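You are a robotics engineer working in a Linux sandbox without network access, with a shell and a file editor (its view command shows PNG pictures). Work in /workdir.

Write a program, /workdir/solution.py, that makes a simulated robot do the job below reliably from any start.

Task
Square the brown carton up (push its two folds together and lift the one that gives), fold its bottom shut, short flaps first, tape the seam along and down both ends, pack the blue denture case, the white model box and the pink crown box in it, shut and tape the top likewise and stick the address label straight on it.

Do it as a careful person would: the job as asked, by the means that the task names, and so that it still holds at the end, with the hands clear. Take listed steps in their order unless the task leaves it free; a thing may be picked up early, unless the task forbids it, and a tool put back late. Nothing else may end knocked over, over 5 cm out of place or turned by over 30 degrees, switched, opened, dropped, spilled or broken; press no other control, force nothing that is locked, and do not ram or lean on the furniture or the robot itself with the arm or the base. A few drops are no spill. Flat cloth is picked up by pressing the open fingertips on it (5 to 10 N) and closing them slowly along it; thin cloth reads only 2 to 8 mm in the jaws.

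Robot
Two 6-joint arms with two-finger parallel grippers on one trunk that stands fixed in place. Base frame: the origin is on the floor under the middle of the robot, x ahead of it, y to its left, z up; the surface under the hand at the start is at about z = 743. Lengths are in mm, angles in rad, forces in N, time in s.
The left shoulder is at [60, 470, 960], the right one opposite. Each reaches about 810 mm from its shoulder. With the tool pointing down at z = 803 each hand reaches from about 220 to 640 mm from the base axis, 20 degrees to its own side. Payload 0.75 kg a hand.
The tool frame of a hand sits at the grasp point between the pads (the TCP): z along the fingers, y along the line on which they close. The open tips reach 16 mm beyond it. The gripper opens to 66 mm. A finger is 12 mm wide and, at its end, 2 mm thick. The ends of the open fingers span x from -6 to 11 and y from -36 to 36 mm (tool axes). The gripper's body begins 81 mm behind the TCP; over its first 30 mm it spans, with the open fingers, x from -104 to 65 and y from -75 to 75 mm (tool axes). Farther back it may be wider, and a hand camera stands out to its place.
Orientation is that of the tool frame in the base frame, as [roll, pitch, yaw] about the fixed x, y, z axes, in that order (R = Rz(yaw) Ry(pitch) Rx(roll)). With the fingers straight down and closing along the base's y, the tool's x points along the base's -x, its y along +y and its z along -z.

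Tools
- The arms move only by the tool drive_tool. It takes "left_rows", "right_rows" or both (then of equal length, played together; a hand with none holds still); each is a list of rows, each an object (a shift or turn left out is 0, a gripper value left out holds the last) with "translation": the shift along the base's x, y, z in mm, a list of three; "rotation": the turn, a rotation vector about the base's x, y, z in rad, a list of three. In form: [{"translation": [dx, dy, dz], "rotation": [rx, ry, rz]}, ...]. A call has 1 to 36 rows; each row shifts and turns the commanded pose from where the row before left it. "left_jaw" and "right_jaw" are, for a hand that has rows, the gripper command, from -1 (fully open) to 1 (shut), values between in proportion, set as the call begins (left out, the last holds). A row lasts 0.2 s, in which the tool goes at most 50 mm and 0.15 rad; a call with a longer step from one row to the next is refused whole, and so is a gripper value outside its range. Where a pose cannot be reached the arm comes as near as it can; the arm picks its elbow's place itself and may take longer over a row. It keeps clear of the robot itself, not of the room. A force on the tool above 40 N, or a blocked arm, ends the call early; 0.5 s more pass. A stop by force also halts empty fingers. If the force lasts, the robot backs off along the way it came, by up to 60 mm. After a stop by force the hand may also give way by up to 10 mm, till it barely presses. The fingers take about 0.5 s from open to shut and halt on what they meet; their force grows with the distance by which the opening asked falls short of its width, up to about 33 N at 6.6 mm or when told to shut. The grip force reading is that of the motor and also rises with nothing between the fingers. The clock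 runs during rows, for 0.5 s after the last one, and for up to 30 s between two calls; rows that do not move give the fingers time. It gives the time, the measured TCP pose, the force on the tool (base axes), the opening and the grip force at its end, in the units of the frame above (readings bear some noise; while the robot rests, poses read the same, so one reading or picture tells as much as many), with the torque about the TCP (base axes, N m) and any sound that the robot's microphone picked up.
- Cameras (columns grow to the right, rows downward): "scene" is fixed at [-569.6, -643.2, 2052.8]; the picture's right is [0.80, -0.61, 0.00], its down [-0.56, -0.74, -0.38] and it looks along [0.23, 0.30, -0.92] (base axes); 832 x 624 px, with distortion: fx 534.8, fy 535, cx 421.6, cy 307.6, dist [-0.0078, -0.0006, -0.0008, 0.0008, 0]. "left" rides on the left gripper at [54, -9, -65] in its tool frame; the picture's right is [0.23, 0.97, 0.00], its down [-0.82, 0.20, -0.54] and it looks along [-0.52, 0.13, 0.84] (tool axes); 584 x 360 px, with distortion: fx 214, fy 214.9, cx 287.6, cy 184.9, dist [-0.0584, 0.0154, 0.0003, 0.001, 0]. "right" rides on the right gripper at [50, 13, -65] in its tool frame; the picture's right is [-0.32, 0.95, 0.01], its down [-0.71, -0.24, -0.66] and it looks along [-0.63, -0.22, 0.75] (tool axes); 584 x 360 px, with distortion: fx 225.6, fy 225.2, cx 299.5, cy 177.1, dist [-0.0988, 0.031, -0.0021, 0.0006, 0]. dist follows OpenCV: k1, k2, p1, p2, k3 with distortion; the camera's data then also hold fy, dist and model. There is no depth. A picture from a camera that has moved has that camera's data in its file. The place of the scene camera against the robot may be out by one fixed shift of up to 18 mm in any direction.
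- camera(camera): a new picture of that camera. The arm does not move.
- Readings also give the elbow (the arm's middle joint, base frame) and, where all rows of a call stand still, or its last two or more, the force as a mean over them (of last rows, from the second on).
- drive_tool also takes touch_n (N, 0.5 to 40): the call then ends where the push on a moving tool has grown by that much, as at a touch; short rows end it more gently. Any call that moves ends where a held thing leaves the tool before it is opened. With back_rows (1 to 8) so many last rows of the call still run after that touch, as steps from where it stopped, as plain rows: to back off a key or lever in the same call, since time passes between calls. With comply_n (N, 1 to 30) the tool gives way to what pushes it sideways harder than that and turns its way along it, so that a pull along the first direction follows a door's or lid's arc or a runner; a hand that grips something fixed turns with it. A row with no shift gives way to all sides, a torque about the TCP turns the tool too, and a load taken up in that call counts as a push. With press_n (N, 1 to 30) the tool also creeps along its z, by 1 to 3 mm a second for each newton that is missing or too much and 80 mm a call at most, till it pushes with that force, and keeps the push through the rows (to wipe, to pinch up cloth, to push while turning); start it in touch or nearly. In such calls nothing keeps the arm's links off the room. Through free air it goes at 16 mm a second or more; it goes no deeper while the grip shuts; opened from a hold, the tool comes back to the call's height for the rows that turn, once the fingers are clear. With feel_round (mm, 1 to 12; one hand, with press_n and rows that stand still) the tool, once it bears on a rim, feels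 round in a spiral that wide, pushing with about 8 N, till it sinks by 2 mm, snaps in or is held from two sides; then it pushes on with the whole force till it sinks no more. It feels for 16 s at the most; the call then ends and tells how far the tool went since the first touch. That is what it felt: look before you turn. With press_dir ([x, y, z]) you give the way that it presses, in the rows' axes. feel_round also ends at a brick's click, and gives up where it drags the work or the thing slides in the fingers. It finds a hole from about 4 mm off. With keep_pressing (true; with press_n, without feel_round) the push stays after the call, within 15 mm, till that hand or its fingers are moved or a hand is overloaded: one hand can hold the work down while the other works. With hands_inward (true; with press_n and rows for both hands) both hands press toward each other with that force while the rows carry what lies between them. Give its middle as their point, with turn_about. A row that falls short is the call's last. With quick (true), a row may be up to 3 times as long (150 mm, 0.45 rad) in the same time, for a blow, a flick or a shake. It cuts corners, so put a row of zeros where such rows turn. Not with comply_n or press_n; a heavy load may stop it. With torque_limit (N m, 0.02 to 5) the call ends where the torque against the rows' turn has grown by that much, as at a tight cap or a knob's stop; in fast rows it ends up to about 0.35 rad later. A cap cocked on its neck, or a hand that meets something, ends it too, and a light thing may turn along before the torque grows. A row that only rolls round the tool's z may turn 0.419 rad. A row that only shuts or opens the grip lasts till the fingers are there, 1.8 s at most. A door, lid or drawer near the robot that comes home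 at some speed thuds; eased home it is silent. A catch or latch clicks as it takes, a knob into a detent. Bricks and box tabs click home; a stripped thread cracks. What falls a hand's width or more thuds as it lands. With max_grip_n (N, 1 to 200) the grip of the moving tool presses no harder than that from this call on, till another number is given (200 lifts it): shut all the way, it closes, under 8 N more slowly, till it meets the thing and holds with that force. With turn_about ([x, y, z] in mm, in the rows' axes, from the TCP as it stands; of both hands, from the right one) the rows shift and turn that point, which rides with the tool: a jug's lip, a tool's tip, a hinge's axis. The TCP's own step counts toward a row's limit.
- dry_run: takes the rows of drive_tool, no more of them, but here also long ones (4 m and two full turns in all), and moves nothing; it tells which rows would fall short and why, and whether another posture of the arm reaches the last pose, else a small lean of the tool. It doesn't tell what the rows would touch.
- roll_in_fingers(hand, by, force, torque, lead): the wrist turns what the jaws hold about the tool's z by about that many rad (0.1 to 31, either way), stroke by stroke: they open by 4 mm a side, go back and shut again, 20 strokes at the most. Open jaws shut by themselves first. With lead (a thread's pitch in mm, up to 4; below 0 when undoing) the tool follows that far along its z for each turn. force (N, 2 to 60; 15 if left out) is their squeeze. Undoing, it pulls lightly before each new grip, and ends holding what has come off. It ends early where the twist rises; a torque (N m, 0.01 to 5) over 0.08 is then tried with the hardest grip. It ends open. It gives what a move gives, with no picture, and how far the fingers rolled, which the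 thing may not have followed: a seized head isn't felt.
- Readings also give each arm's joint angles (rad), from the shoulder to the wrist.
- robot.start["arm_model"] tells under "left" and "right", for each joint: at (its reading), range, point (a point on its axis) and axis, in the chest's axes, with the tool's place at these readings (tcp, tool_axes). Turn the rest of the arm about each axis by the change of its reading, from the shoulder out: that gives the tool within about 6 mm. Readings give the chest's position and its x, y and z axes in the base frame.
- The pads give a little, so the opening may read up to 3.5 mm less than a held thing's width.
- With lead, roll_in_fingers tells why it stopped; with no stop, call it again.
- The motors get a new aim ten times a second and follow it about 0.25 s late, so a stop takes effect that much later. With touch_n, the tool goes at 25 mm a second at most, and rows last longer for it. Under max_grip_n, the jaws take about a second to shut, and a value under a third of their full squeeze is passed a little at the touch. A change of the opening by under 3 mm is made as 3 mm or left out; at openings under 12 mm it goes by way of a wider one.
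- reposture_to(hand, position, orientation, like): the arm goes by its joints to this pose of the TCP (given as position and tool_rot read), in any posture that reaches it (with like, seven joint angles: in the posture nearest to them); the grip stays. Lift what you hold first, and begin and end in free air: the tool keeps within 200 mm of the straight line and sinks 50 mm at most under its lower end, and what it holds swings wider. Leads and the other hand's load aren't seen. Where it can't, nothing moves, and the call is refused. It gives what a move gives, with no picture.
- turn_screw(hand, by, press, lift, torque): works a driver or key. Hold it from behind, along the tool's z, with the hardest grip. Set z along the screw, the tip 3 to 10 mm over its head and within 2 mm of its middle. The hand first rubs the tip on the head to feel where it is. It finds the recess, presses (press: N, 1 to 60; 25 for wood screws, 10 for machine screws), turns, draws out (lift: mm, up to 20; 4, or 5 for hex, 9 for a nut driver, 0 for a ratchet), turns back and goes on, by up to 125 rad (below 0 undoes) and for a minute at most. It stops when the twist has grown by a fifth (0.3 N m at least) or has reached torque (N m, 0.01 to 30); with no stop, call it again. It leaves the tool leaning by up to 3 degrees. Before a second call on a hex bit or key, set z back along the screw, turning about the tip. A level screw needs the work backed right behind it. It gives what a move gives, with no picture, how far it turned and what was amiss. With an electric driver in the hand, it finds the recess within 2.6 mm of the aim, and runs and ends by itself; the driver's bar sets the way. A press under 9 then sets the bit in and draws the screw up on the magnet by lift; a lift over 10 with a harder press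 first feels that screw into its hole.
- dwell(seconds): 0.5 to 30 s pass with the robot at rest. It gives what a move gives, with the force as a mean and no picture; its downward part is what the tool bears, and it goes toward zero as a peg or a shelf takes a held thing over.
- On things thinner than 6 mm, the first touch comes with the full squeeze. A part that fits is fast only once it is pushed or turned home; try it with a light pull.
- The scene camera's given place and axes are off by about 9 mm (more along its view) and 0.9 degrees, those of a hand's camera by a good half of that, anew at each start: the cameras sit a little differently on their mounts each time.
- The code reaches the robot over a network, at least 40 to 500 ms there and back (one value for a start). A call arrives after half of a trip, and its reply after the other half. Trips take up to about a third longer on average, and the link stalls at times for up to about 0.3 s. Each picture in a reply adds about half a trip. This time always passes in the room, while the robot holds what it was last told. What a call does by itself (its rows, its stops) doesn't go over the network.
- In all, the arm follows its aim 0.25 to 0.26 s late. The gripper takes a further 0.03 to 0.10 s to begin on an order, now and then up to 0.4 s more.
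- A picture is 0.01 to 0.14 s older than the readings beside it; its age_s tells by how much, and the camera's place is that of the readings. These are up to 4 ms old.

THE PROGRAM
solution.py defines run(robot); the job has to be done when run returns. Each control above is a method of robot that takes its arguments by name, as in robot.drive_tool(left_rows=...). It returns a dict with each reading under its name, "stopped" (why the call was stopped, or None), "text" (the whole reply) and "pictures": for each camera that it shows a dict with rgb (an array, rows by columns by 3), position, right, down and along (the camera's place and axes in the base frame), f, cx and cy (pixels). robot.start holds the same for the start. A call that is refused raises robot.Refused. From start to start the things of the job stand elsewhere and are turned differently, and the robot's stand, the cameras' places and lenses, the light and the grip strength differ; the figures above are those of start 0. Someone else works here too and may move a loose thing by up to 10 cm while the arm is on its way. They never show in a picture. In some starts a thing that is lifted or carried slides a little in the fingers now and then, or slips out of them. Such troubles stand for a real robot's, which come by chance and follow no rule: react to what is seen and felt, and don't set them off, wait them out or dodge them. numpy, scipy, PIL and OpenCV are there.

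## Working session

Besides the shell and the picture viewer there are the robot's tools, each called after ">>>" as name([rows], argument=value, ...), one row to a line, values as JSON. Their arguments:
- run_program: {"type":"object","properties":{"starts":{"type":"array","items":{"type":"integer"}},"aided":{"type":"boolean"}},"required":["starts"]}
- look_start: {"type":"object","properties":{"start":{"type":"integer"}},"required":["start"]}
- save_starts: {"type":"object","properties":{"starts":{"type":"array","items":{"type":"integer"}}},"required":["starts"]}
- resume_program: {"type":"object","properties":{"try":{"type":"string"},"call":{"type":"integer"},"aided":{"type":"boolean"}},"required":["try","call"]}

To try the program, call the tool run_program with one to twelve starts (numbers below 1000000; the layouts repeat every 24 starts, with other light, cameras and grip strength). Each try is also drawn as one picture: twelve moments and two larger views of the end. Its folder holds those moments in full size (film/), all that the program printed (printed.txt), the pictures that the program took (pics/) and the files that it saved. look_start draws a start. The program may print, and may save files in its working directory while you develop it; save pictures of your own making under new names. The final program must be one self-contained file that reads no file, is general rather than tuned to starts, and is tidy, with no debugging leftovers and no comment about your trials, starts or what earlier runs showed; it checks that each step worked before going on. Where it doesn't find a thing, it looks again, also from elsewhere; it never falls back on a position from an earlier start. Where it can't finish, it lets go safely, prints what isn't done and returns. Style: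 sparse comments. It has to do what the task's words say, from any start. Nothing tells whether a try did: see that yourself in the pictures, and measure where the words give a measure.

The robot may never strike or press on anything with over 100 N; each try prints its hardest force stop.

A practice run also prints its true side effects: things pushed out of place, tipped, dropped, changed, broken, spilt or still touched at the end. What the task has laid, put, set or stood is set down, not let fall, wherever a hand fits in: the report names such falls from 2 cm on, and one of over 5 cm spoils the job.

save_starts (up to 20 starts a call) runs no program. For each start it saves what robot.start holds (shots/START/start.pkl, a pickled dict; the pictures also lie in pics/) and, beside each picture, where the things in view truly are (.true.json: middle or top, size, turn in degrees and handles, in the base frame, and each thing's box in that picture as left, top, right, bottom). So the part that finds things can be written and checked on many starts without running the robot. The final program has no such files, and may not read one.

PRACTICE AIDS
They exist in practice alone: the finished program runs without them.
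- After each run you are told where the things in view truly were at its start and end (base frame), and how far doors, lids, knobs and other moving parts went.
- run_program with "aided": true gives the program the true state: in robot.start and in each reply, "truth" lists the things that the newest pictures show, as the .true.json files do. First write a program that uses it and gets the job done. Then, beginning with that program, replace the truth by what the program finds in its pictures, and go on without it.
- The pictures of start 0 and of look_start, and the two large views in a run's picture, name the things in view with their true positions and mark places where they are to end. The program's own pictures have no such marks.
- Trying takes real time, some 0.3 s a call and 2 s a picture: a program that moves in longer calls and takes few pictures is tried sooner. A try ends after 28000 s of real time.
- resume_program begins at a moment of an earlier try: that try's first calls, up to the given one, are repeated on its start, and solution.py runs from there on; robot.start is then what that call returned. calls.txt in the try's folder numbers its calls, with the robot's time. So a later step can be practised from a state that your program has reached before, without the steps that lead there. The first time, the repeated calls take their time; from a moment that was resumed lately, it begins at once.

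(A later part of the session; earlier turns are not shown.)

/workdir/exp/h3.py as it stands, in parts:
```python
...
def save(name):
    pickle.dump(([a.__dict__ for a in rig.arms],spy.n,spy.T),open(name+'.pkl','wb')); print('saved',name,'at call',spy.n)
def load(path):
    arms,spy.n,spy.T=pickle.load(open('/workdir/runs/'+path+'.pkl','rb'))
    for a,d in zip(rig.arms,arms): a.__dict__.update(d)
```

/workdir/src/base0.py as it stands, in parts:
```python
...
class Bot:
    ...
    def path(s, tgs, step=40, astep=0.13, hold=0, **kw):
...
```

```bash
cd /workdir; ls; cat src/a_geom.py; cat src/b_arm.py
```

```text
an1.py
an2.py
an3.py
exp
mont.py
pics
plot.py
runs
shots
solution.py
src
start0
v
import itertools

import cv2
import numpy as np
from scipy import ndimage, sparse
from scipy.optimize import least_squares
from scipy.sparse.csgraph import connected_components
from scipy.spatial.transform import Rotation

rad, deg, norm = np.radians, np.degrees, np.linalg.norm


class Failed(Exception):
    """A step did not work out."""


# ---------------------------------------------------------------- geometry

def vec(*v):
    return np.array(v, float)


EX, EY, UP = np.eye(3)


def unit(v):
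    v = np.asarray(v, float)
    return v / norm(v, axis=-1, keepdims=True)


def sind(a):
    return np.sin(rad(a))


def cosd(a):
    return np.cos(rad(a))


def wrap(a, period=2 * np.pi):
    return (a + period / 2) % period - period / 2


def rx(a):
    c, s = np.cos(a), np.sin(a)
    return np.array([[1, 0, 0], [0, c, -s], [0, s, c]])


def ry(a):
    c, s = np.cos(a), np.sin(a)
    return np.array([[c, 0, s], [0, 1, 0], [-s, 0, c]])


def rz(a):
    c, s = np.cos(a), np.sin(a)
    return np.array([[c, -s, 0], [s, c, 0], [0, 0, 1]])


def turn(v):
    return cv2.Rodrigues(np.asarray(v, float))[0]


def turn_of(R):
    return Rotation.from_matrix(R).as_rotvec()


def axes(z, y):
    z = unit(z)
    y = unit(np.asarray(y, float) - z * np.dot(y, z))
    return np.column_stack([np.cross(y, z), y, z])


class Pose:
    def __init__(self, p=(0, 0, 0), R=None):
        self.p = np.array(p, float)
        self.R = np.eye(3) if R is None else R

    def __matmul__(self, other):
        if isinstance(other, Pose):
            return Pose(self.p + self.R @ other.p, self.R @ other.R)
        return np.asarray(other, float) @ self.R.T + self.p

    def inv(self):
        return Pose(-self.R.T @ self.p, self.R.T)

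    def shifted(self, d):
        return Pose(self.p + d, self.R)

    def ahead(self, d):
        return self.shifted(self.R[:, 2] * d)

    def toward(self, other, t):
        return Pose(self.p + t * (other.p - self.p), turn(t * turn_of(other.R @ self.R.T)) @ self.R)

    @property
    def yaw(self):
        return np.arctan2(self.R[1, 0], self.R[0, 0])


TIP = vec(2.5, 0, 16)


def tip_at(point, R, tip=TIP):
    return Pose(np.asarray(point, float) - R @ tip, R)


# ---------------------------------------------------------------- arms

UPPER, FORE, HAND, KINK = 305.85, 300.0, 199.7, 0.196
Q_MIN = vec(-3.05, -1.81, 0.25, -3.05, -1.83, -3.05)
Q_MAX = vec(3.05, 1.22, 3.1, 3.05, 2.19, 3.05)
FRICTION = rad([0.2, 0.65, 0.48, 0.15, 0.12, 0.3])
STIFFNESS = vec(55, 265, 227, 100, 150, 15) * 1000
OPEN = 66.0


class Arm:
    """One arm. Poses and joints are true ones: the readings plus the calibrated joint offsets."""

    def __init__(self, name, reading):
        self.name = name
        self.side = 1 if name == 'left' else -1
        self.shoulder = vec(60, 470 * self.side, 960)
        self.offset = np.zeros(6)
        self.gap = OPEN
        self.read(reading)
        self.restart()
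        self.aim = self.fk(self.q - self.sag(self.q))

    def chain(self, q):
        base = rz(q[0])
        elbow = self.shoulder + (base @ ry(q[1] + KINK))[:, 2] * UPPER
        fore = base @ ry(q[1] + q[2]) @ rz(q[3])
        wrist = elbow + fore[:, 2] * FORE
        R = fore @ ry(q[4]) @ rz(q[5])
        points = np.array([self.shoulder, self.shoulder, elbow, wrist, wrist, wrist])
        hinges = np.array([UP, base[:, 1], base[:, 1], fore[:, 2], fore[:, 1], R[:, 2]])
        return Pose(wrist + R[:, 2] * HAND, R), points, hinges

    def fk(self, q):
        return self.chain(q)[0]

    def ik(self, pose, near=None):
        w = pose.p - pose.R[:, 2] * HAND - self.shoulder
        c = (w @ w - UPPER ** 2 - FORE ** 2) / (2 * UPPER * FORE)
        bend = np.arccos(np.clip(c, -1, 1)) - max(c - 1, 0)
        lean = np.arctan2(np.hypot(w[0], w[1]), w[2]) - np.arctan2(FORE * np.sin(bend), UPPER + FORE * np.cos(bend))
        waist = np.arctan2(w[1], w[0])
        M = (rz(waist) @ ry(lean + bend)).T @ pose.R
        both = [vec(waist, lean - KINK, bend + KINK, np.arctan2(s * M[1, 2], s * M[0, 2]),
                    s * np.arccos(np.clip(M[2, 2], -1, 1)), np.arctan2(s * M[2, 1], -s * M[2, 0])) for s in (1, -1)]
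        if near is None:
            return both[0]
        return min((near + wrap(q - near) for q in both), key=lambda q: norm(q - near))

    def room(self, q):
        """The least distance of a joint from its limit."""
        return min((q - self.offset - Q_MIN).min(), (Q_MAX - q + self.offset).min())

    def sag(self, q):
        pose, points, hinges = self.chain(q)
        hand = pose.R[:, 2] - 0.12 * pose.R[:, 0]
        fore = hand + hinges[3]
        levers = np.array([hand, fore + 2.4 * unit(points[2] - points[1]), fore, hand, hand, hand])
        return rad(vec(0, 0.42, 0.42, 0.47, 0.2, 0.6)) * (np.cross(UP, levers) * hinges).sum(1)

    def give(self, q, force):
        pose, points, hinges = self.chain(q)
        return np.cross(hinges, pose.p - points) @ force / STIFFNESS

    def read(self, reading):
        get = lambda key: np.array(reading[f'{self.name}_{key}'], float)
        self.raw = Pose(get('position'), Rotation.from_euler('xyz', get('tool_rot')).as_matrix())
        self.raw_q = np.delete(get('joint angles'), 2) * vec(-self.side, 1, 1, -self.side, 1, -self.side)
        self.force, self.width = get('wrist_force'), float(get('grip_width'))

    @property
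    def q(self):
        return self.raw_q + self.offset

    @property
    def pose(self):
        return self.fk(self.q) @ self.fk(self.raw_q).inv() @ self.raw

    @property
    def tip(self):
        return self.pose @ TIP

    @property
    def goal(self):
        return self.fk(self.goal_q)

    def restart(self):
        self.aim, self.goal_q = self.raw, self.q
        self.way, self.trim, self.push = np.zeros(6), np.zeros(6), np.zeros(3)

    def row(self, q, push):
        """The row that brings the joints to q, with allowance for sag, friction and the wanted push."""
        step = q - self.goal_q
        self.way = np.clip(self.way + step / rad(0.15), -1, 1)
        self.trim *= np.exp(-norm(step[:3]) / 0.6)
        self.goal_q, self.push = q, push
        want = q - self.offset - self.sag(q) + self.way * FRICTION + self.trim + self.give(q, push)
        aim = self.fk(np.clip(want, Q_MIN, Q_MAX))
        shift, spin = aim.p - self.aim.p, turn_of(aim.R @ self.aim.R.T)
        part = min(1, 49.5 / max(norm(shift), 1e-9), 0.148 / max(norm(spin), 1e-9))
        self.aim = self.aim.toward(aim, part)
        return {'translation': (shift * part).tolist(), 'rotation': (spin * part).tolist()}

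    def correct(self):
        miss = self.goal_q - self.q
        far = abs(miss) > rad(vec(0.07, 0.07, 0.1, 0.15, 0.15, 0.4))
        way = np.where(far, np.sign(miss), self.way)
        self.trim += np.where(far, np.clip(miss, -0.05, 0.05), 0) - 0.15 * (way - self.way) * FRICTION
        self.way = way


class Rig:
    """Moves the two arms."""

    def __init__(self, robot):
        self.robot = robot
        self.left, self.right = self.arms = [Arm(name, robot.start) for name in ('left', 'right')]
        self.stopped = None

    def play(self, tracks, pushes=None, gaps=None, hold=0, **options):
        """Runs the arms along lists of joint positions. Tells whether they got through."""
        pushes, gaps = pushes or {}, gaps or {}
        arms = [a for a in self.arms if a in tracks or a in gaps or a in pushes]
        moving = max([len(t) for t in tracks.values()] + [1])
        for arm, gap in gaps.items():
            arm.gap = gap
            options[arm.name + '_jaw'] = float(np.clip(1 - 2 * gap / OPEN, -1, 1))
        before = {a: a.push for a in arms}
        for first in range(0, moving + hold, 36):
            for arm in arms:
                track = tracks.get(arm) or [arm.goal_q]
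                change = pushes.get(arm, before[arm]) - before[arm]
                options[arm.name + '_rows'] = [
                    arm.row(track[min(i, len(track) - 1)], before[arm] + change * min(1, (i + 1) / min(3, moving + hold)))
                    for i in range(first, min(first + 36, moving + hold))]
            reply = self.robot.drive_tool(**options)
            self.stopped = reply['stopped']
            for arm in self.arms:
                arm.read(reply)
            if self.stopped:
                for arm in arms:
                    arm.restart()
                return False
        return True

    def move(self, ways, step=35, spin=0.11, **options):
        """Takes each arm along straight lines through its poses, in step with the other."""
        ways = {a: [a.goal] + (w if isinstance(w, list) else [w]) for a, w in ways.items()}
        tracks = {a: [] for a in ways}
        for leg in range(1, max(len(w) for w in ways.values())):
            ends = {a: w[leg - 1:leg + 1] for a, w in ways.items() if leg < len(w)}
            rows = int(np.ceil(max(max(norm(b.p - a.p) / step, norm(turn_of(b.R @ a.R.T)) / spin, 0.5)
                                   for a, b in ends.values())))
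            for (arm, (a, b)), i in itertools.product(ends.items(), range(rows)):
                q = arm.ik(a.toward(b, (i + 1) / rows), (tracks[arm] or [arm.goal_q])[-1])
                if arm.room(q) < -0.02:
                    raise Failed(f'the {arm.name} arm does not reach {b.p.round()}')
                tracks[arm].append(q)
        return self.play(tracks, **options)

    def swing(self, goals, step=42, **options):
        """Takes each arm by its joints through the given postures."""
        tracks = {}
        for arm, postures in goals.items():
            postures = [arm.goal_q] + (postures if isinstance(postures, list) else [postures])
            tracks[arm] = []
            for a, b in zip(postures, postures[1:]):
                poses = [arm.fk(q) for q in np.linspace(a, b, 9)]
                rate = max(max(norm(v.p - u.p) / step, norm(turn_of(v.R @ u.R.T)) / 0.125) for u, v in zip(poses, poses[1:]))
                tracks[arm] += list(np.linspace(a, b, int(max(8 * rate, abs(b - a).max() / 0.15)) + 2)[1:])
        return self.play(tracks, **options)

    def settle(self, *arms, within=1.2, tries=4):
        for _ in range(tries):
            off = [a for a in arms if norm(a.pose.p - a.goal.p) > within
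                   or norm(turn_of(a.pose.R @ a.goal.R.T)) > 0.01 * within]
            if not off:
                break
            for arm in off:
                arm.correct()
            self.play({a: [a.goal_q] for a in off})

    def jaws(self, gaps, hold=3, **options):
        return self.play({}, gaps=gaps, hold=hold, **options)
```

```bash
cd /workdir; cat src/z_dev.py; cat exp/h3.py; cat exp/e6.py; cat mont.py; ls runs runs/011*; cat shots/3/pics/*scene.true.json | head -150
```

```text
import pickle, time, base64, zlib, os
np.set_printoptions(precision=1, suppress=True, linewidth=170)
OFFS = {3: ([-0.42, -0.2, 0.0, -0.45, -1.33, -0.8], [0.1, -0.17, -0.13, -1.88, 1.36, 3.17]),
        0: ([-0.33, -0.18, 0.12, 0.15, -0.05, -1.27], [-1.19, -0.42, 0.68, 2.67, 0.5, 4.0]),
        9: ([-0.04, 0.38, -0.03, 1.55, 0.82, 0.11], [0.86, 0.52, -0.33, -1.09, -0.92, 0.99])}
class Spy:
    def __init__(s, robot, n=0, T=None):
        s.r = robot; s.start = robot.start; s.Refused = robot.Refused; s.n = n; s.T = T or {}; s.now = {}; s.log = []; s.shots = []
        s.note(robot.start); s.last = robot.start
    def note(s, o):
        if o.get('truth') is not None:
            s.now = {t['name']: t for t in o['truth']}; s.T.update(s.now)
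    def __getattr__(s, name):
        if name.startswith('__'): raise AttributeError(name)
        def f(**kw):
            s.n += 1
            o = getattr(s.r, name)(**kw); s.note(o)
            if name == 'drive_tool':
                s.last = o
                extra = [l for l in o['text'].split('\n') if not l.startswith(('left_', 'right_', 'left joints', 'right joints', 'chest', 'time', 'stops so far'))]
                if extra: print('   #%d' % s.n, ' | '.join(extra)[:260])
            return o
        return f
    def state(s):
        out = []
        for n, t in s.now.items():
            if 'carton' in n and 'leaflet' not in n and 'inside' not in n and t.get('size', [0])[0] < 250:
                n = ''.join('k' if w == 'back' else w[0] for w in n.split()[2:] if w != 'flap') or 'C'
                out.append('%s=%d' % (n, t['now']) if 'now' in t else '%s=%s y%d t%d' % (n, [int(v) for v in t['centre']], t['yaw'], t['tilt']))
        return ' '.join(sorted(out))
def show(rig, tag='', *arms):
    print('#%d' % rig.robot.n, tag, *['%s tip%s err%s F%s w%.1f' % (a.name[0], a.tip, a.pose.p - a.goal.p, a.force.round(), a.width) for a in arms], '|', rig.robot.state())
def snap(rig, *cams):
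    for c in cams: rig.robot.camera(camera=c)
def setup(robot,s=3,C=None):
    global rig,L,R,spy
    spy=Spy(robot); rig=Rig(spy); L,R=rig.arms
    for a,o in zip(rig.arms,OFFS[s]): a.offset=rad(o); a.goal_q=a.q
RL=lambda t:axes([sind(t),0,-cosd(t)],[-1,0,0]); RR=lambda t:axes([-sind(t),0,-cosd(t)],[-1,0,0])
eL=vec(2.5,-2,16); eR=vec(2.5,2,16)
C=Pose((384,-32,741),rz(rad(-72)))
PL=lambda x,z,t=12: C@tip_at((x,0,z+1.1),RL(t),eL)
PR=lambda x,z,t=12: C@tip_at((x,0,z+2.4),RR(t),eR)
ang=lambda: spy.T['brown carton left wall']['now']
def st(tag=''): print(spy.n,tag,(C.inv()@L.tip).round(),(C.inv()@R.tip).round(),(C.R.T@R.force).round(),' '.join(w for w in spy.state().split() if not w.endswith('=0') and w[:2] not in('kw','rw')))
def save(name):
    pickle.dump(([a.__dict__ for a in rig.arms],spy.n,spy.T),open(name+'.pkl','wb')); print('saved',name,'at call',spy.n)
def load(path):
    arms,spy.n,spy.T=pickle.load(open('/workdir/runs/'+path+'.pkl','rb'))
    for a,d in zip(rig.arms,arms): a.__dict__.update(d)
def run(robot):
    setup(robot)
    rig.move({L:PL(-110,100),R:PR(250,100)},gaps={L:0,R:0})
    snap(rig,'left')
    for zl,zr in ((4,9),(3.5,8),(4.5,10)):
        rig.move({L:PL(-108,15),R:PR(248,20)},pushes={L:0*UP,R:0*UP},hold=2)
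        rig.move({L:PL(-106,zl),R:PR(246,zr)},step=5);rig.settle(L,R,within=.8,tries=2)
        rig.move({L:PL(-99,zl),R:PR(239,zr)},step=2)
        rig.play({},pushes={L:C.R[:,0]*17,R:-C.R[:,0]*15},hold=3); st('F')
        rig.move({R:PR(239,zr+25)},step=6); st('lift')
        if ang()>3: break
        rig.move({R:PR(239,zr+2)},step=6)
    for th in (20,35,50,70):
        sh=(th-20)
        x,z=100+140*cosd(th),4+140*sind(th); d=C.R@unit([x+100,0,z-4])*5
        rig.move({R:PR(x+sh,z,12+th/4),L:PL(-100+sh,zl,12+th/4)},step=10,pushes={L:d*[1,1,0],R:-d}); st(th)
    rig.play({},pushes={L:0*UP,R:-C.R@vec(cosd(60),0,sind(60))*6},hold=2);st()
    rig.move({L:[PL(-75,30,35),PL(-90,170,35)]});st('away')
    RT=axes([sind(20),0,-cosd(20)],[0,1,0])
    top=lambda th,dz=0: C@tip_at((sh-20+140*cosd(th),0,8+1+140*sind(th)+dz),RT,vec(10,0,16))
    rig.move({L:[top(70,50)]},gaps={L:50})
    rig.move({L:[top(70,0)]},step=8)
    rig.play({},pushes={L:-C.R@vec(cosd(60),0,sind(60))*6},hold=2);st()
    rig.move({L:[top(80),top(90)]},step=8,pushes={R:0*UP});st()
    rig.move({R:R.goal.ahead(-60)},gaps={R:10});st()
    snap(rig,'scene');save('a')
    for th in (105,120,135,120,105,90):
        rig.move({L:top(th)},step=10,pushes={L:-C.R@vec(cosd(th)*.6,0,1)*5});st(th)
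    snap(rig,'scene')
    rig.move({L:top(90,40)},step=8,pushes={L:0*UP});st()
    spy.dwell(seconds=10);st()
    snap(rig,'left','right','scene');save('b')
#!/usr/bin/env python3
"""mont.py out cols scale files... (file[:x0,y0,x1,y1]); hand pictures are turned upright"""
import sys, os
from PIL import Image, ImageDraw
out, cols, sc = sys.argv[1], int(sys.argv[2]), float(sys.argv[3])
ims = []
for f in sys.argv[4:]:
    crop = None
    if ':' in f:
        f, c = f.split(':'); crop = tuple(map(int, c.split(',')))
    im = Image.open(f).convert('RGB')
    if crop: im = im.crop(crop)
    if '_left' in f or '_right' in f: im = im.rotate(180)
    im = im.resize((int(im.width * sc), int(im.height * sc)), Image.LANCZOS)
    ImageDraw.Draw(im).text((3, 3), os.path.basename(f)[:-4], fill='yellow')
    ims.append(im)
w = max(i.width for i in ims); h = max(i.height for i in ims)
M = Image.new('RGB', (w * min(cols, len(ims)), h * ((len(ims) + cols - 1) // cols)))
for k, im in enumerate(ims): M.paste(im, ((k % cols) * w, (k // cols) * h))
M.save(out)
runs:
003_start0
004_start0
005_start3
006_start0
006_start3
006_start9
007_start3
008_start3
009_start3
010_start3
011_start3
012_start3

runs/011_start3:
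calls.txt
film
film.png
pics
printed.txt
solution.py
{"time_s": 0.0, "things": [{"name": "brown carton", "centre": [384.0, -32.0, 743.0], "size": [200.0, 91.0, 4.0], "yaw": -72.0, "tilt": 0, "foot_top_z": [741.0, 745.0]}, {"name": "blue denture case", "centre": [373.0, 136.0, 761.0], "size": [84.0, 58.0, 39.0], "yaw": 132.0, "tilt": 0, "foot_top_z": [741.0, 780.0], "box": [554, 244, 589, 274]}, {"name": "brown carton inside", "top": [347.0, -44.0, 815.0], "size": [188.0, 128.0], "yaw": -72.0}, {"name": "white model box", "centre": [559.0, 181.0, 765.0], "size": [80.0, 56.0, 47.0], "yaw": -59.0, "tilt": 0, "foot_top_z": [741.0, 788.0], "box": [618, 235, 657, 269]}, {"name": "pink crown box", "centre": [458.0, 172.0, 754.0], "size": [46.0, 38.0, 26.0], "yaw": 147.0, "tilt": 0, "foot_top_z": [741.0, 767.0], "box": [589, 246, 611, 264]}, {"name": "address label", "centre": [696.0, 163.0, 816.0], "size": [76.0, 114.0, 0.0], "yaw": -87.0, "tilt": 0, "foot_top_z": [816.0, 817.0], "box": [669, 234, 721, 251]}, {"name": "brown carton back bottom flap", "centre": [351.0, -190.0, 752.0], "handles": [[336.0, -229.0, 752.0]], "moves": "turns", "axis": [0.32, -0.95, 0.0], "pivot": [385.0, -179.0, 752.0], "now": 0.0, "shut_open": [90.0, 0.0], "box": [547, 315, 611, 380]}, {"name": "brown carton front bottom flap", "centre": [307.0, -57.0, 743.0], "handles": [[271.0, -35.0, 743.0]], "moves": "turns", "axis": [-0.32, 0.95, 0.0], "pivot": [341.0, -46.0, 743.0], "now": 0.0, "shut_open": [90.0, 0.0], "box": [525, 287, 571, 339]}, {"name": "brown carton left bottom flap", "centre": [301.0, -28.0, 749.0], "handles": [[282.0, -57.0, 750.0]], "moves": "turns", "axis": [0.32, -0.95, 0.03], "pivot": [335.0, -16.0, 749.0], "now": 0.0, "shut_open": [90.0, 0.0], "box": [527, 282, 573, 320]}, {"name":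 "brown carton back wall", "centre": [428.0, -164.0, 752.0], "moves": "turns", "axis": [-0.95, -0.32, 0.0], "pivot": [460.0, -259.0, 750.0], "now": 178.0, "shut_open": [90.0, 0.0], "box": [573, 309, 649, 375]}, {"name": "brown carton left wall", "centre": [375.0, -3.0, 749.0], "moves": "turns", "axis": [-0.95, -0.32, 0.0], "pivot": [397.0, -70.0, 750.0], "now": 2.0, "shut_open": [90.0, 0.0], "box": [551, 277, 605, 314]}, {"name": "brown carton right bottom flap", "centre": [365.0, -217.0, 745.0], "handles": [[332.0, -205.0, 745.0]], "moves": "turns", "axis": [-0.32, 0.95, -0.03], "pivot": [398.0, -206.0, 745.0], "now": -0.0, "shut_open": [90.0, 0.0], "box": [558, 342, 611, 381]}, {"name": "brown carton left top flap", "centre": [448.0, 21.0, 749.0], "handles": [[474.0, 30.0, 749.0]], "moves": "turns", "axis": [-0.32, 0.95, -0.03], "pivot": [414.0, 10.0, 749.0], "now": 0.0, "shut_open": [90.0, 0.0], "box": [581, 274, 630, 309]}, {"name": "brown carton right wall", "centre": [438.0, -193.0, 745.0], "moves": "turns", "axis": [-0.95, -0.32, 0.0], "pivot": [416.0, -127.0, 745.0], "now": 2.0, "shut_open": [90.0, 0.0], "box": [612, 369, 648, 376]}, {"name": "brown carton back top flap", "centre": [506.0, -139.0, 752.0], "handles": [[532.0, -130.0, 752.0]], "moves": "turns", "axis": [-0.32, 0.95, 0.0], "pivot": [472.0, -150.0, 752.0], "now": 0.0, "shut_open": [90.0, 0.0], "box": [608, 305, 677, 367]}, {"name": "brown carton front top flap", "centre": [461.0, -6.0, 743.0], "handles": [[487.0, 3.0, 743.0]], "moves": "turns", "axis": [0.32, -0.95, 0.0], "pivot": [428.0, -17.0, 743.0], "now": 0.0, "shut_open": [90.0, 0.0]}]}
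```

```bash
cd /workdir; cat runs/011_start3/printed.txt | tail -40; cat runs/011_start3/calls.txt | head -40; cat runs/008_start3/printed.txt | tail -40; ls v exp
```

```text
8 F [-103.   -2.    4.] [239.  -1.  10.] [20. -5.  2.] C=[382, -27, 743] y-71 t0 lw=2
9 lift [-103.   -2.    4.] [238.  -2.  35.] [18.  1. -4.] C=[381, -27, 750] y-71 t4 lw=2
16 F [-102.    0.    4.] [240.   2.  10.] [20.  1.  6.] C=[378, -29, 743] y-71 t0 lw=2
17 lift [-101.   -3.    4.] [238.   1.  34.] [18.  4. -2.] C=[376, -31, 743] y-71 t0 lw=11
18 20 [-102.   -3.    4.] [233.  -1.  51.] [ 6.  3. -3.] C=[375, -30, 744] y-71 t1 lw=16
19 35 [-90.   0.   4.] [232.  -0.  84.] [ 5.  2. -3.] C=[382, -42, 744] y-71 t1 lw=31
20 50 [-75.   1.   3.] [219.   0. 113.] [ 5. -0.  0.] C=[388, -56, 743] y-72 t0 lw=50
21 70 [-54.  -1.   3.] [192.  -1. 140.] [4. 0. 1.] C=[393, -77, 743] y-71 t0 lw=72
22  [-53.  -1.   2.] [192.  -1. 140.] [2. 1. 1.] C=[393, -78, 743] y-71 t0 lw=73
23 away [-92.  -0. 168.] [192.  -1. 140.] [1. 0. 1.] C=[377, -21, 852] y-70 t34 lw=69
Traceback (most recent call last):
  File "solution.py", line 362, in run
    rig.move({L:[top(70,50)]},gaps={L:50})
    ~~~~~~~~^^^^^^^^^^^^^^^^^^^^^^^^^^^^^^
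  File "solution.py", line 262, in move
    raise Failed(f'the {arm.name} arm does not reach {b.p.round()}')
<run_path>.Failed: the left arm does not reach [ 409. -110.  950.]
1 2.2 s drive_tool
2 2.4 s camera
3 4.2 s drive_tool
4 5.5 s drive_tool
5 6.4 s drive_tool
6 7.3 s drive_tool
7 8.8 s drive_tool
8 10.3 s drive_tool
9 12.0 s drive_tool
10 13.5 s drive_tool
11 14.8 s drive_tool
12 16.1 s drive_tool
13 16.9 s drive_tool
14 17.8 s drive_tool
15 19.4 s drive_tool
16 20.8 s drive_tool
17 22.5 s drive_tool
18 23.7 s drive_tool
19 25.2 s drive_tool
20 26.5 s drive_tool
21 28.0 s drive_tool
22 29.3 s drive_tool
23 31.4 s drive_tool
9 F [-100.8   -5.     2.6] [237.9  -1.6   7. ] [-23.  -0.   5.] [21. -2.  6.] C=[383, -27, 743] y-72 t0  2.0
10 lift [-99.8  -5.7   2.7] [235.6  -1.1  33.4] [-20.  -0.   5.] [18.  1. -3.] C=[383, -28, 743] y-71 t0  12.0
exp:
e1.py
e2.py
e3.py
e4.py
e5.py
e6.py
e7.py
h3.py

v:
a.png
b.png
ba0.pkl
ba3.pkl
ba9.pkl
m0.png
m1.png
```

View /workdir/runs/011_start3/film.png

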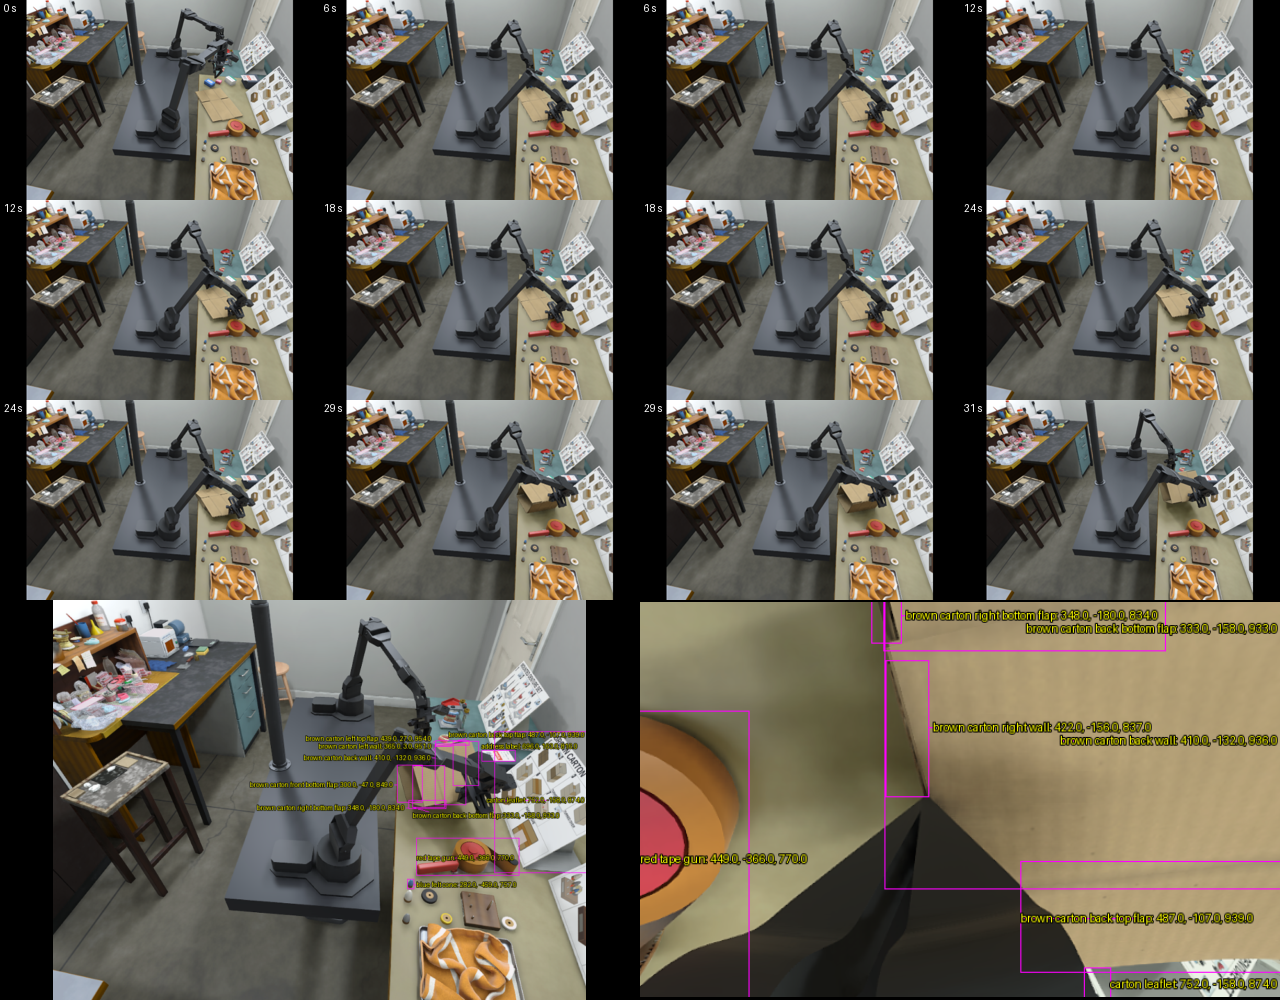

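```bash
cd /workdir; cat > lay.py <<'EOF'
import json,glob,sys,pickle,numpy as np
from PIL import Image,ImageDraw
def things(s):
    T={}
    for f in glob.glob(f'shots/{s}/pics/*.true.json'):
        for t in json.load(open(f))['things']: T[t['name']]=t
    return T
if __name__=='__main__':
    ss=eval(sys.argv[1]); W,H=330,215;k=.25;cols=5
    M=Image.new('RGB',(W*cols,H*((len(ss)+cols-1)//cols)),'white');d=ImageDraw.Draw(M)
    for i,s in enumerate(ss):
        ox,oy=(i%cols)*W,(i//cols)*H
        P=lambda x,y:(ox+W/2-(y+50)*k,oy+H-5-(x-40)*k)
        d.rectangle([ox,oy,ox+W,oy+H],outline='gray');d.text((ox+3,oy+3),str(s),fill='black')
        for y in(470,-470): d.ellipse([*P(75,y+15),*P(45,y-15)],fill='black')
        d.line([P(155,550),P(155,-550)],fill='black');d.line([P(100,0),P(800,0)],fill='#ccc');d.line([P(400,500),P(400,-500)],fill='#ccc')
        for n,t in things(s).items():
            if 'size' not in t or 'centre' not in t: continue
            c=np.array(t['centre'][:2]);a=np.radians(t.get('yaw',0));u=np.array([np.cos(a),np.sin(a)]);v=np.array([-u[1],u[0]]);sx,sy=t['size'][:2]
            col={'brown carton':'brown','blue denture case':'blue','white model box':'green','pink crown box':'magenta','address label':'black','red tape gun':'red'}.get(n,'#aaa')
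            if n=='brown carton':
                c=c+70*u;sx=340
                d.polygon([P(*(c+u*a_*sx/2+v*b_*231/2)) for a_,b_ in((1,1),(1,-1),(-1,-1),(-1,1))],outline=col)
            if abs(c[1]+50)>640 or c[0]>880: continue
            if 'leaflet' in n: sy=sy*abs(np.cos(np.radians(t.get('tilt',0))))
            d.polygon([P(*(c+u*a_*sx/2+v*b_*sy/2)) for a_,b_ in((1,1),(1,-1),(-1,-1),(-1,1))],outline=col)
    M.save('v/a.png')
EOF
python3 lay.py "list(range(24))+[24]"; python3 - <<'EOF'
import sys; sys.path.insert(0,'/workdir')
from lay import *
for s in range(0,16):
    a,b=things(s),things(s+24)
    st=pickle.load(open(f'/workdir/shots/{s+24}/start.pkl','rb'))
    print(s,*[(a.get(n,{}).get('centre'),a.get(n,{}).get('yaw'),b.get(n,{}).get('centre'),b.get(n,{}).get('yaw')) for n in ('brown carton','pink crown box')],st['left_position'])
EOF
```

```text
0 ([358.0, -178.0, 745.0], -73.0, None, None) ([596.0, -65.0, 756.0], -136.0, [596.0, -65.0, 756.0], -136.0) [370.1, 658.9, 1038.0]
1 ([405.0, -149.0, 746.0], -49.0, [405.0, -149.0, 746.0], -49.0) ([402.0, 121.0, 756.0], 167.0, [402.0, 121.0, 756.0], 167.0) [282.6, 63.4, 1066.7]
2 (None, None, [392.0, 21.0, 734.0], -68.0) ([442.0, 241.0, 744.0], 8.0, [442.0, 241.0, 744.0], 8.0) [438.7, 382.9, 1066.8]
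3 ([384.0, -32.0, 743.0], -72.0, [384.0, -32.0, 743.0], -72.0) ([458.0, 172.0, 754.0], 147.0, [458.0, 172.0, 754.0], 147.0) [350.1, 229.0, 1051.5]
4 (None, None, [492.0, -49.0, 743.0], -86.0) ([558.0, 80.0, 754.0], -131.0, [558.0, 80.0, 754.0], -131.0) [356.6, 218.3, 1059.7]
5 ([443.0, -34.0, 748.0], -87.0, [443.0, -34.0, 748.0], -87.0) ([593.0, 104.0, 759.0], -155.0, [593.0, 104.0, 759.0], -155.0) [347.4, 233.4, 1041.9]
6 ([317.0, -238.0, 742.0], -106.0, [317.0, -238.0, 742.0], -106.0) ([449.0, 49.0, 752.0], -76.0, [449.0, 48.0, 752.0], -76.0) [352.8, 10.6, 1006.8]
7 ([402.0, -115.0, 735.0], -105.0, [402.0, -115.0, 735.0], -105.0) ([499.0, 15.0, 745.0], 44.0, [499.0, 15.0, 745.0], 44.0) [343.4, 80.7, 993.3]
8 ([405.0, -24.0, 736.0], -99.0, [405.0, -24.0, 736.0], -99.0) ([571.0, -89.0, 747.0], -140.0, [571.0, -89.0, 747.0], -140.0) [307.8, 175.0, 1053.3]
9 ([402.0, -114.0, 751.0], -24.0, [402.0, -114.0, 751.0], -24.0) ([563.0, 177.0, 762.0], 41.0, [563.0, 177.0, 762.0], 41.0) [328.1, 131.8, 1044.6]
10 ([435.0, 3.0, 732.0], -58.0, [435.0, 3.0, 732.0], -58.0) ([483.0, 221.0, 742.0], 80.0, [483.0, 221.0, 742.0], 80.0) [328.1, 259.8, 1046.3]
11 ([361.0, -178.0, 747.0], -36.0, [361.0, -178.0, 747.0], -36.0) ([394.0, 22.0, 757.0], -102.0, [394.0, 22.0, 757.0], -102.0) [351.5, 24.6, 986.7]
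12 ([368.0, -175.0, 743.0], -96.0, [368.0, -175.0, 743.0], -96.0) ([536.0, -181.0, 754.0], -62.0, [536.0, -181.0, 754.0], -62.0) [281.0, 67.3, 1047.6]
13 ([396.0, -99.0, 744.0], -95.0, [396.0, -99.0, 744.0], -95.0) ([394.0, 100.0, 754.0], 79.0, [394.0, 100.0, 754.0], 79.0) [339.3, 97.9, 988.0]
14 ([375.0, -83.0, 739.0], -71.0, [375.0, -84.0, 739.0], -71.0) ([381.0, 52.0, 750.0], -152.0, [381.0, 52.0, 750.0], -152.0) [376.2, 181.9, 981.5]
15 ([373.0, 12.0, 732.0], -69.0, [373.0, 12.0, 732.0], -69.0) ([466.0, 278.0, 743.0], -89.0, [466.0, 278.0, 743.0], -89.0) [418.5, 401.9, 1050.7]
```

View /workdir/v/a.png

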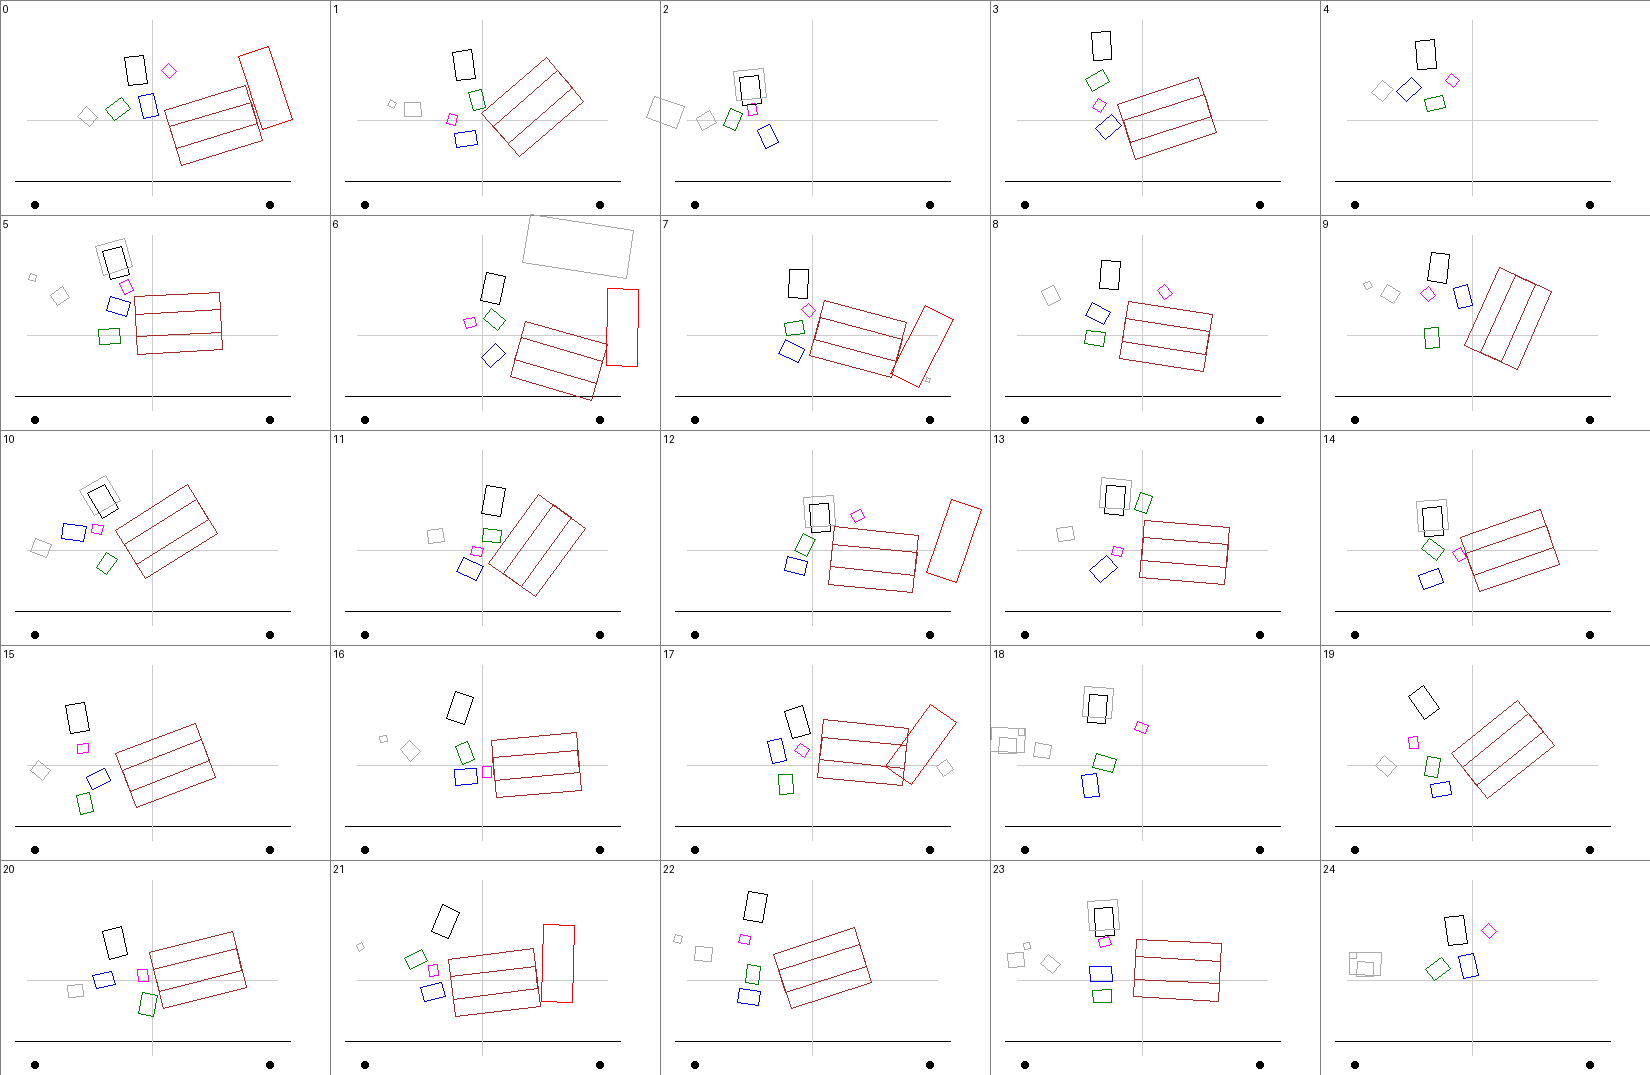

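```bash
cd /workdir; cat > ortho.py <<'EOF'
import pickle,sys,numpy as np,cv2
from lay import things
ss=eval(sys.argv[1]);k=float(sys.argv[2]);cols=int(sys.argv[3]);out=[]
for s in ss:
    st=pickle.load(open(f'shots/{s}/start.pkl','rb'));p=st['pictures']['scene'];T=things(s)
    z=[t['foot_top_z'][0] for n,t in T.items() if n in('pink crown box','white model box','blue denture case')][0]
    Y,X=np.meshgrid(np.arange(550,-750,-1/k),np.arange(900,100,-1/k))
    P=np.stack([X,Y,0*X+z],-1)-p['position'];c=P@np.array([p['right'],p['down'],p['along']]).T
    u=c[...,0]/c[...,2]*p['f']+p['cx'];v=c[...,1]/c[...,2]*p['f']+p['cy']
    im=cv2.remap(np.array(p['rgb'])[...,::-1],u.astype('f'),v.astype('f'),cv2.INTER_CUBIC)
    cv2.drawMarker(im,(int(550*k),int(500*k)),(0,0,255),0,14);cv2.putText(im,str(s),(5,20),0,.7,(0,255,255),2);out.append(im)
cv2.imwrite('v/a.png',np.vstack([np.hstack(out[i:i+cols]) for i in range(0,len(out),cols)]))
EOF
python3 ortho.py "[24,25,26,28,30,31,33,35,36,17,19,21]" .4 3
```

```text
(no output)
```

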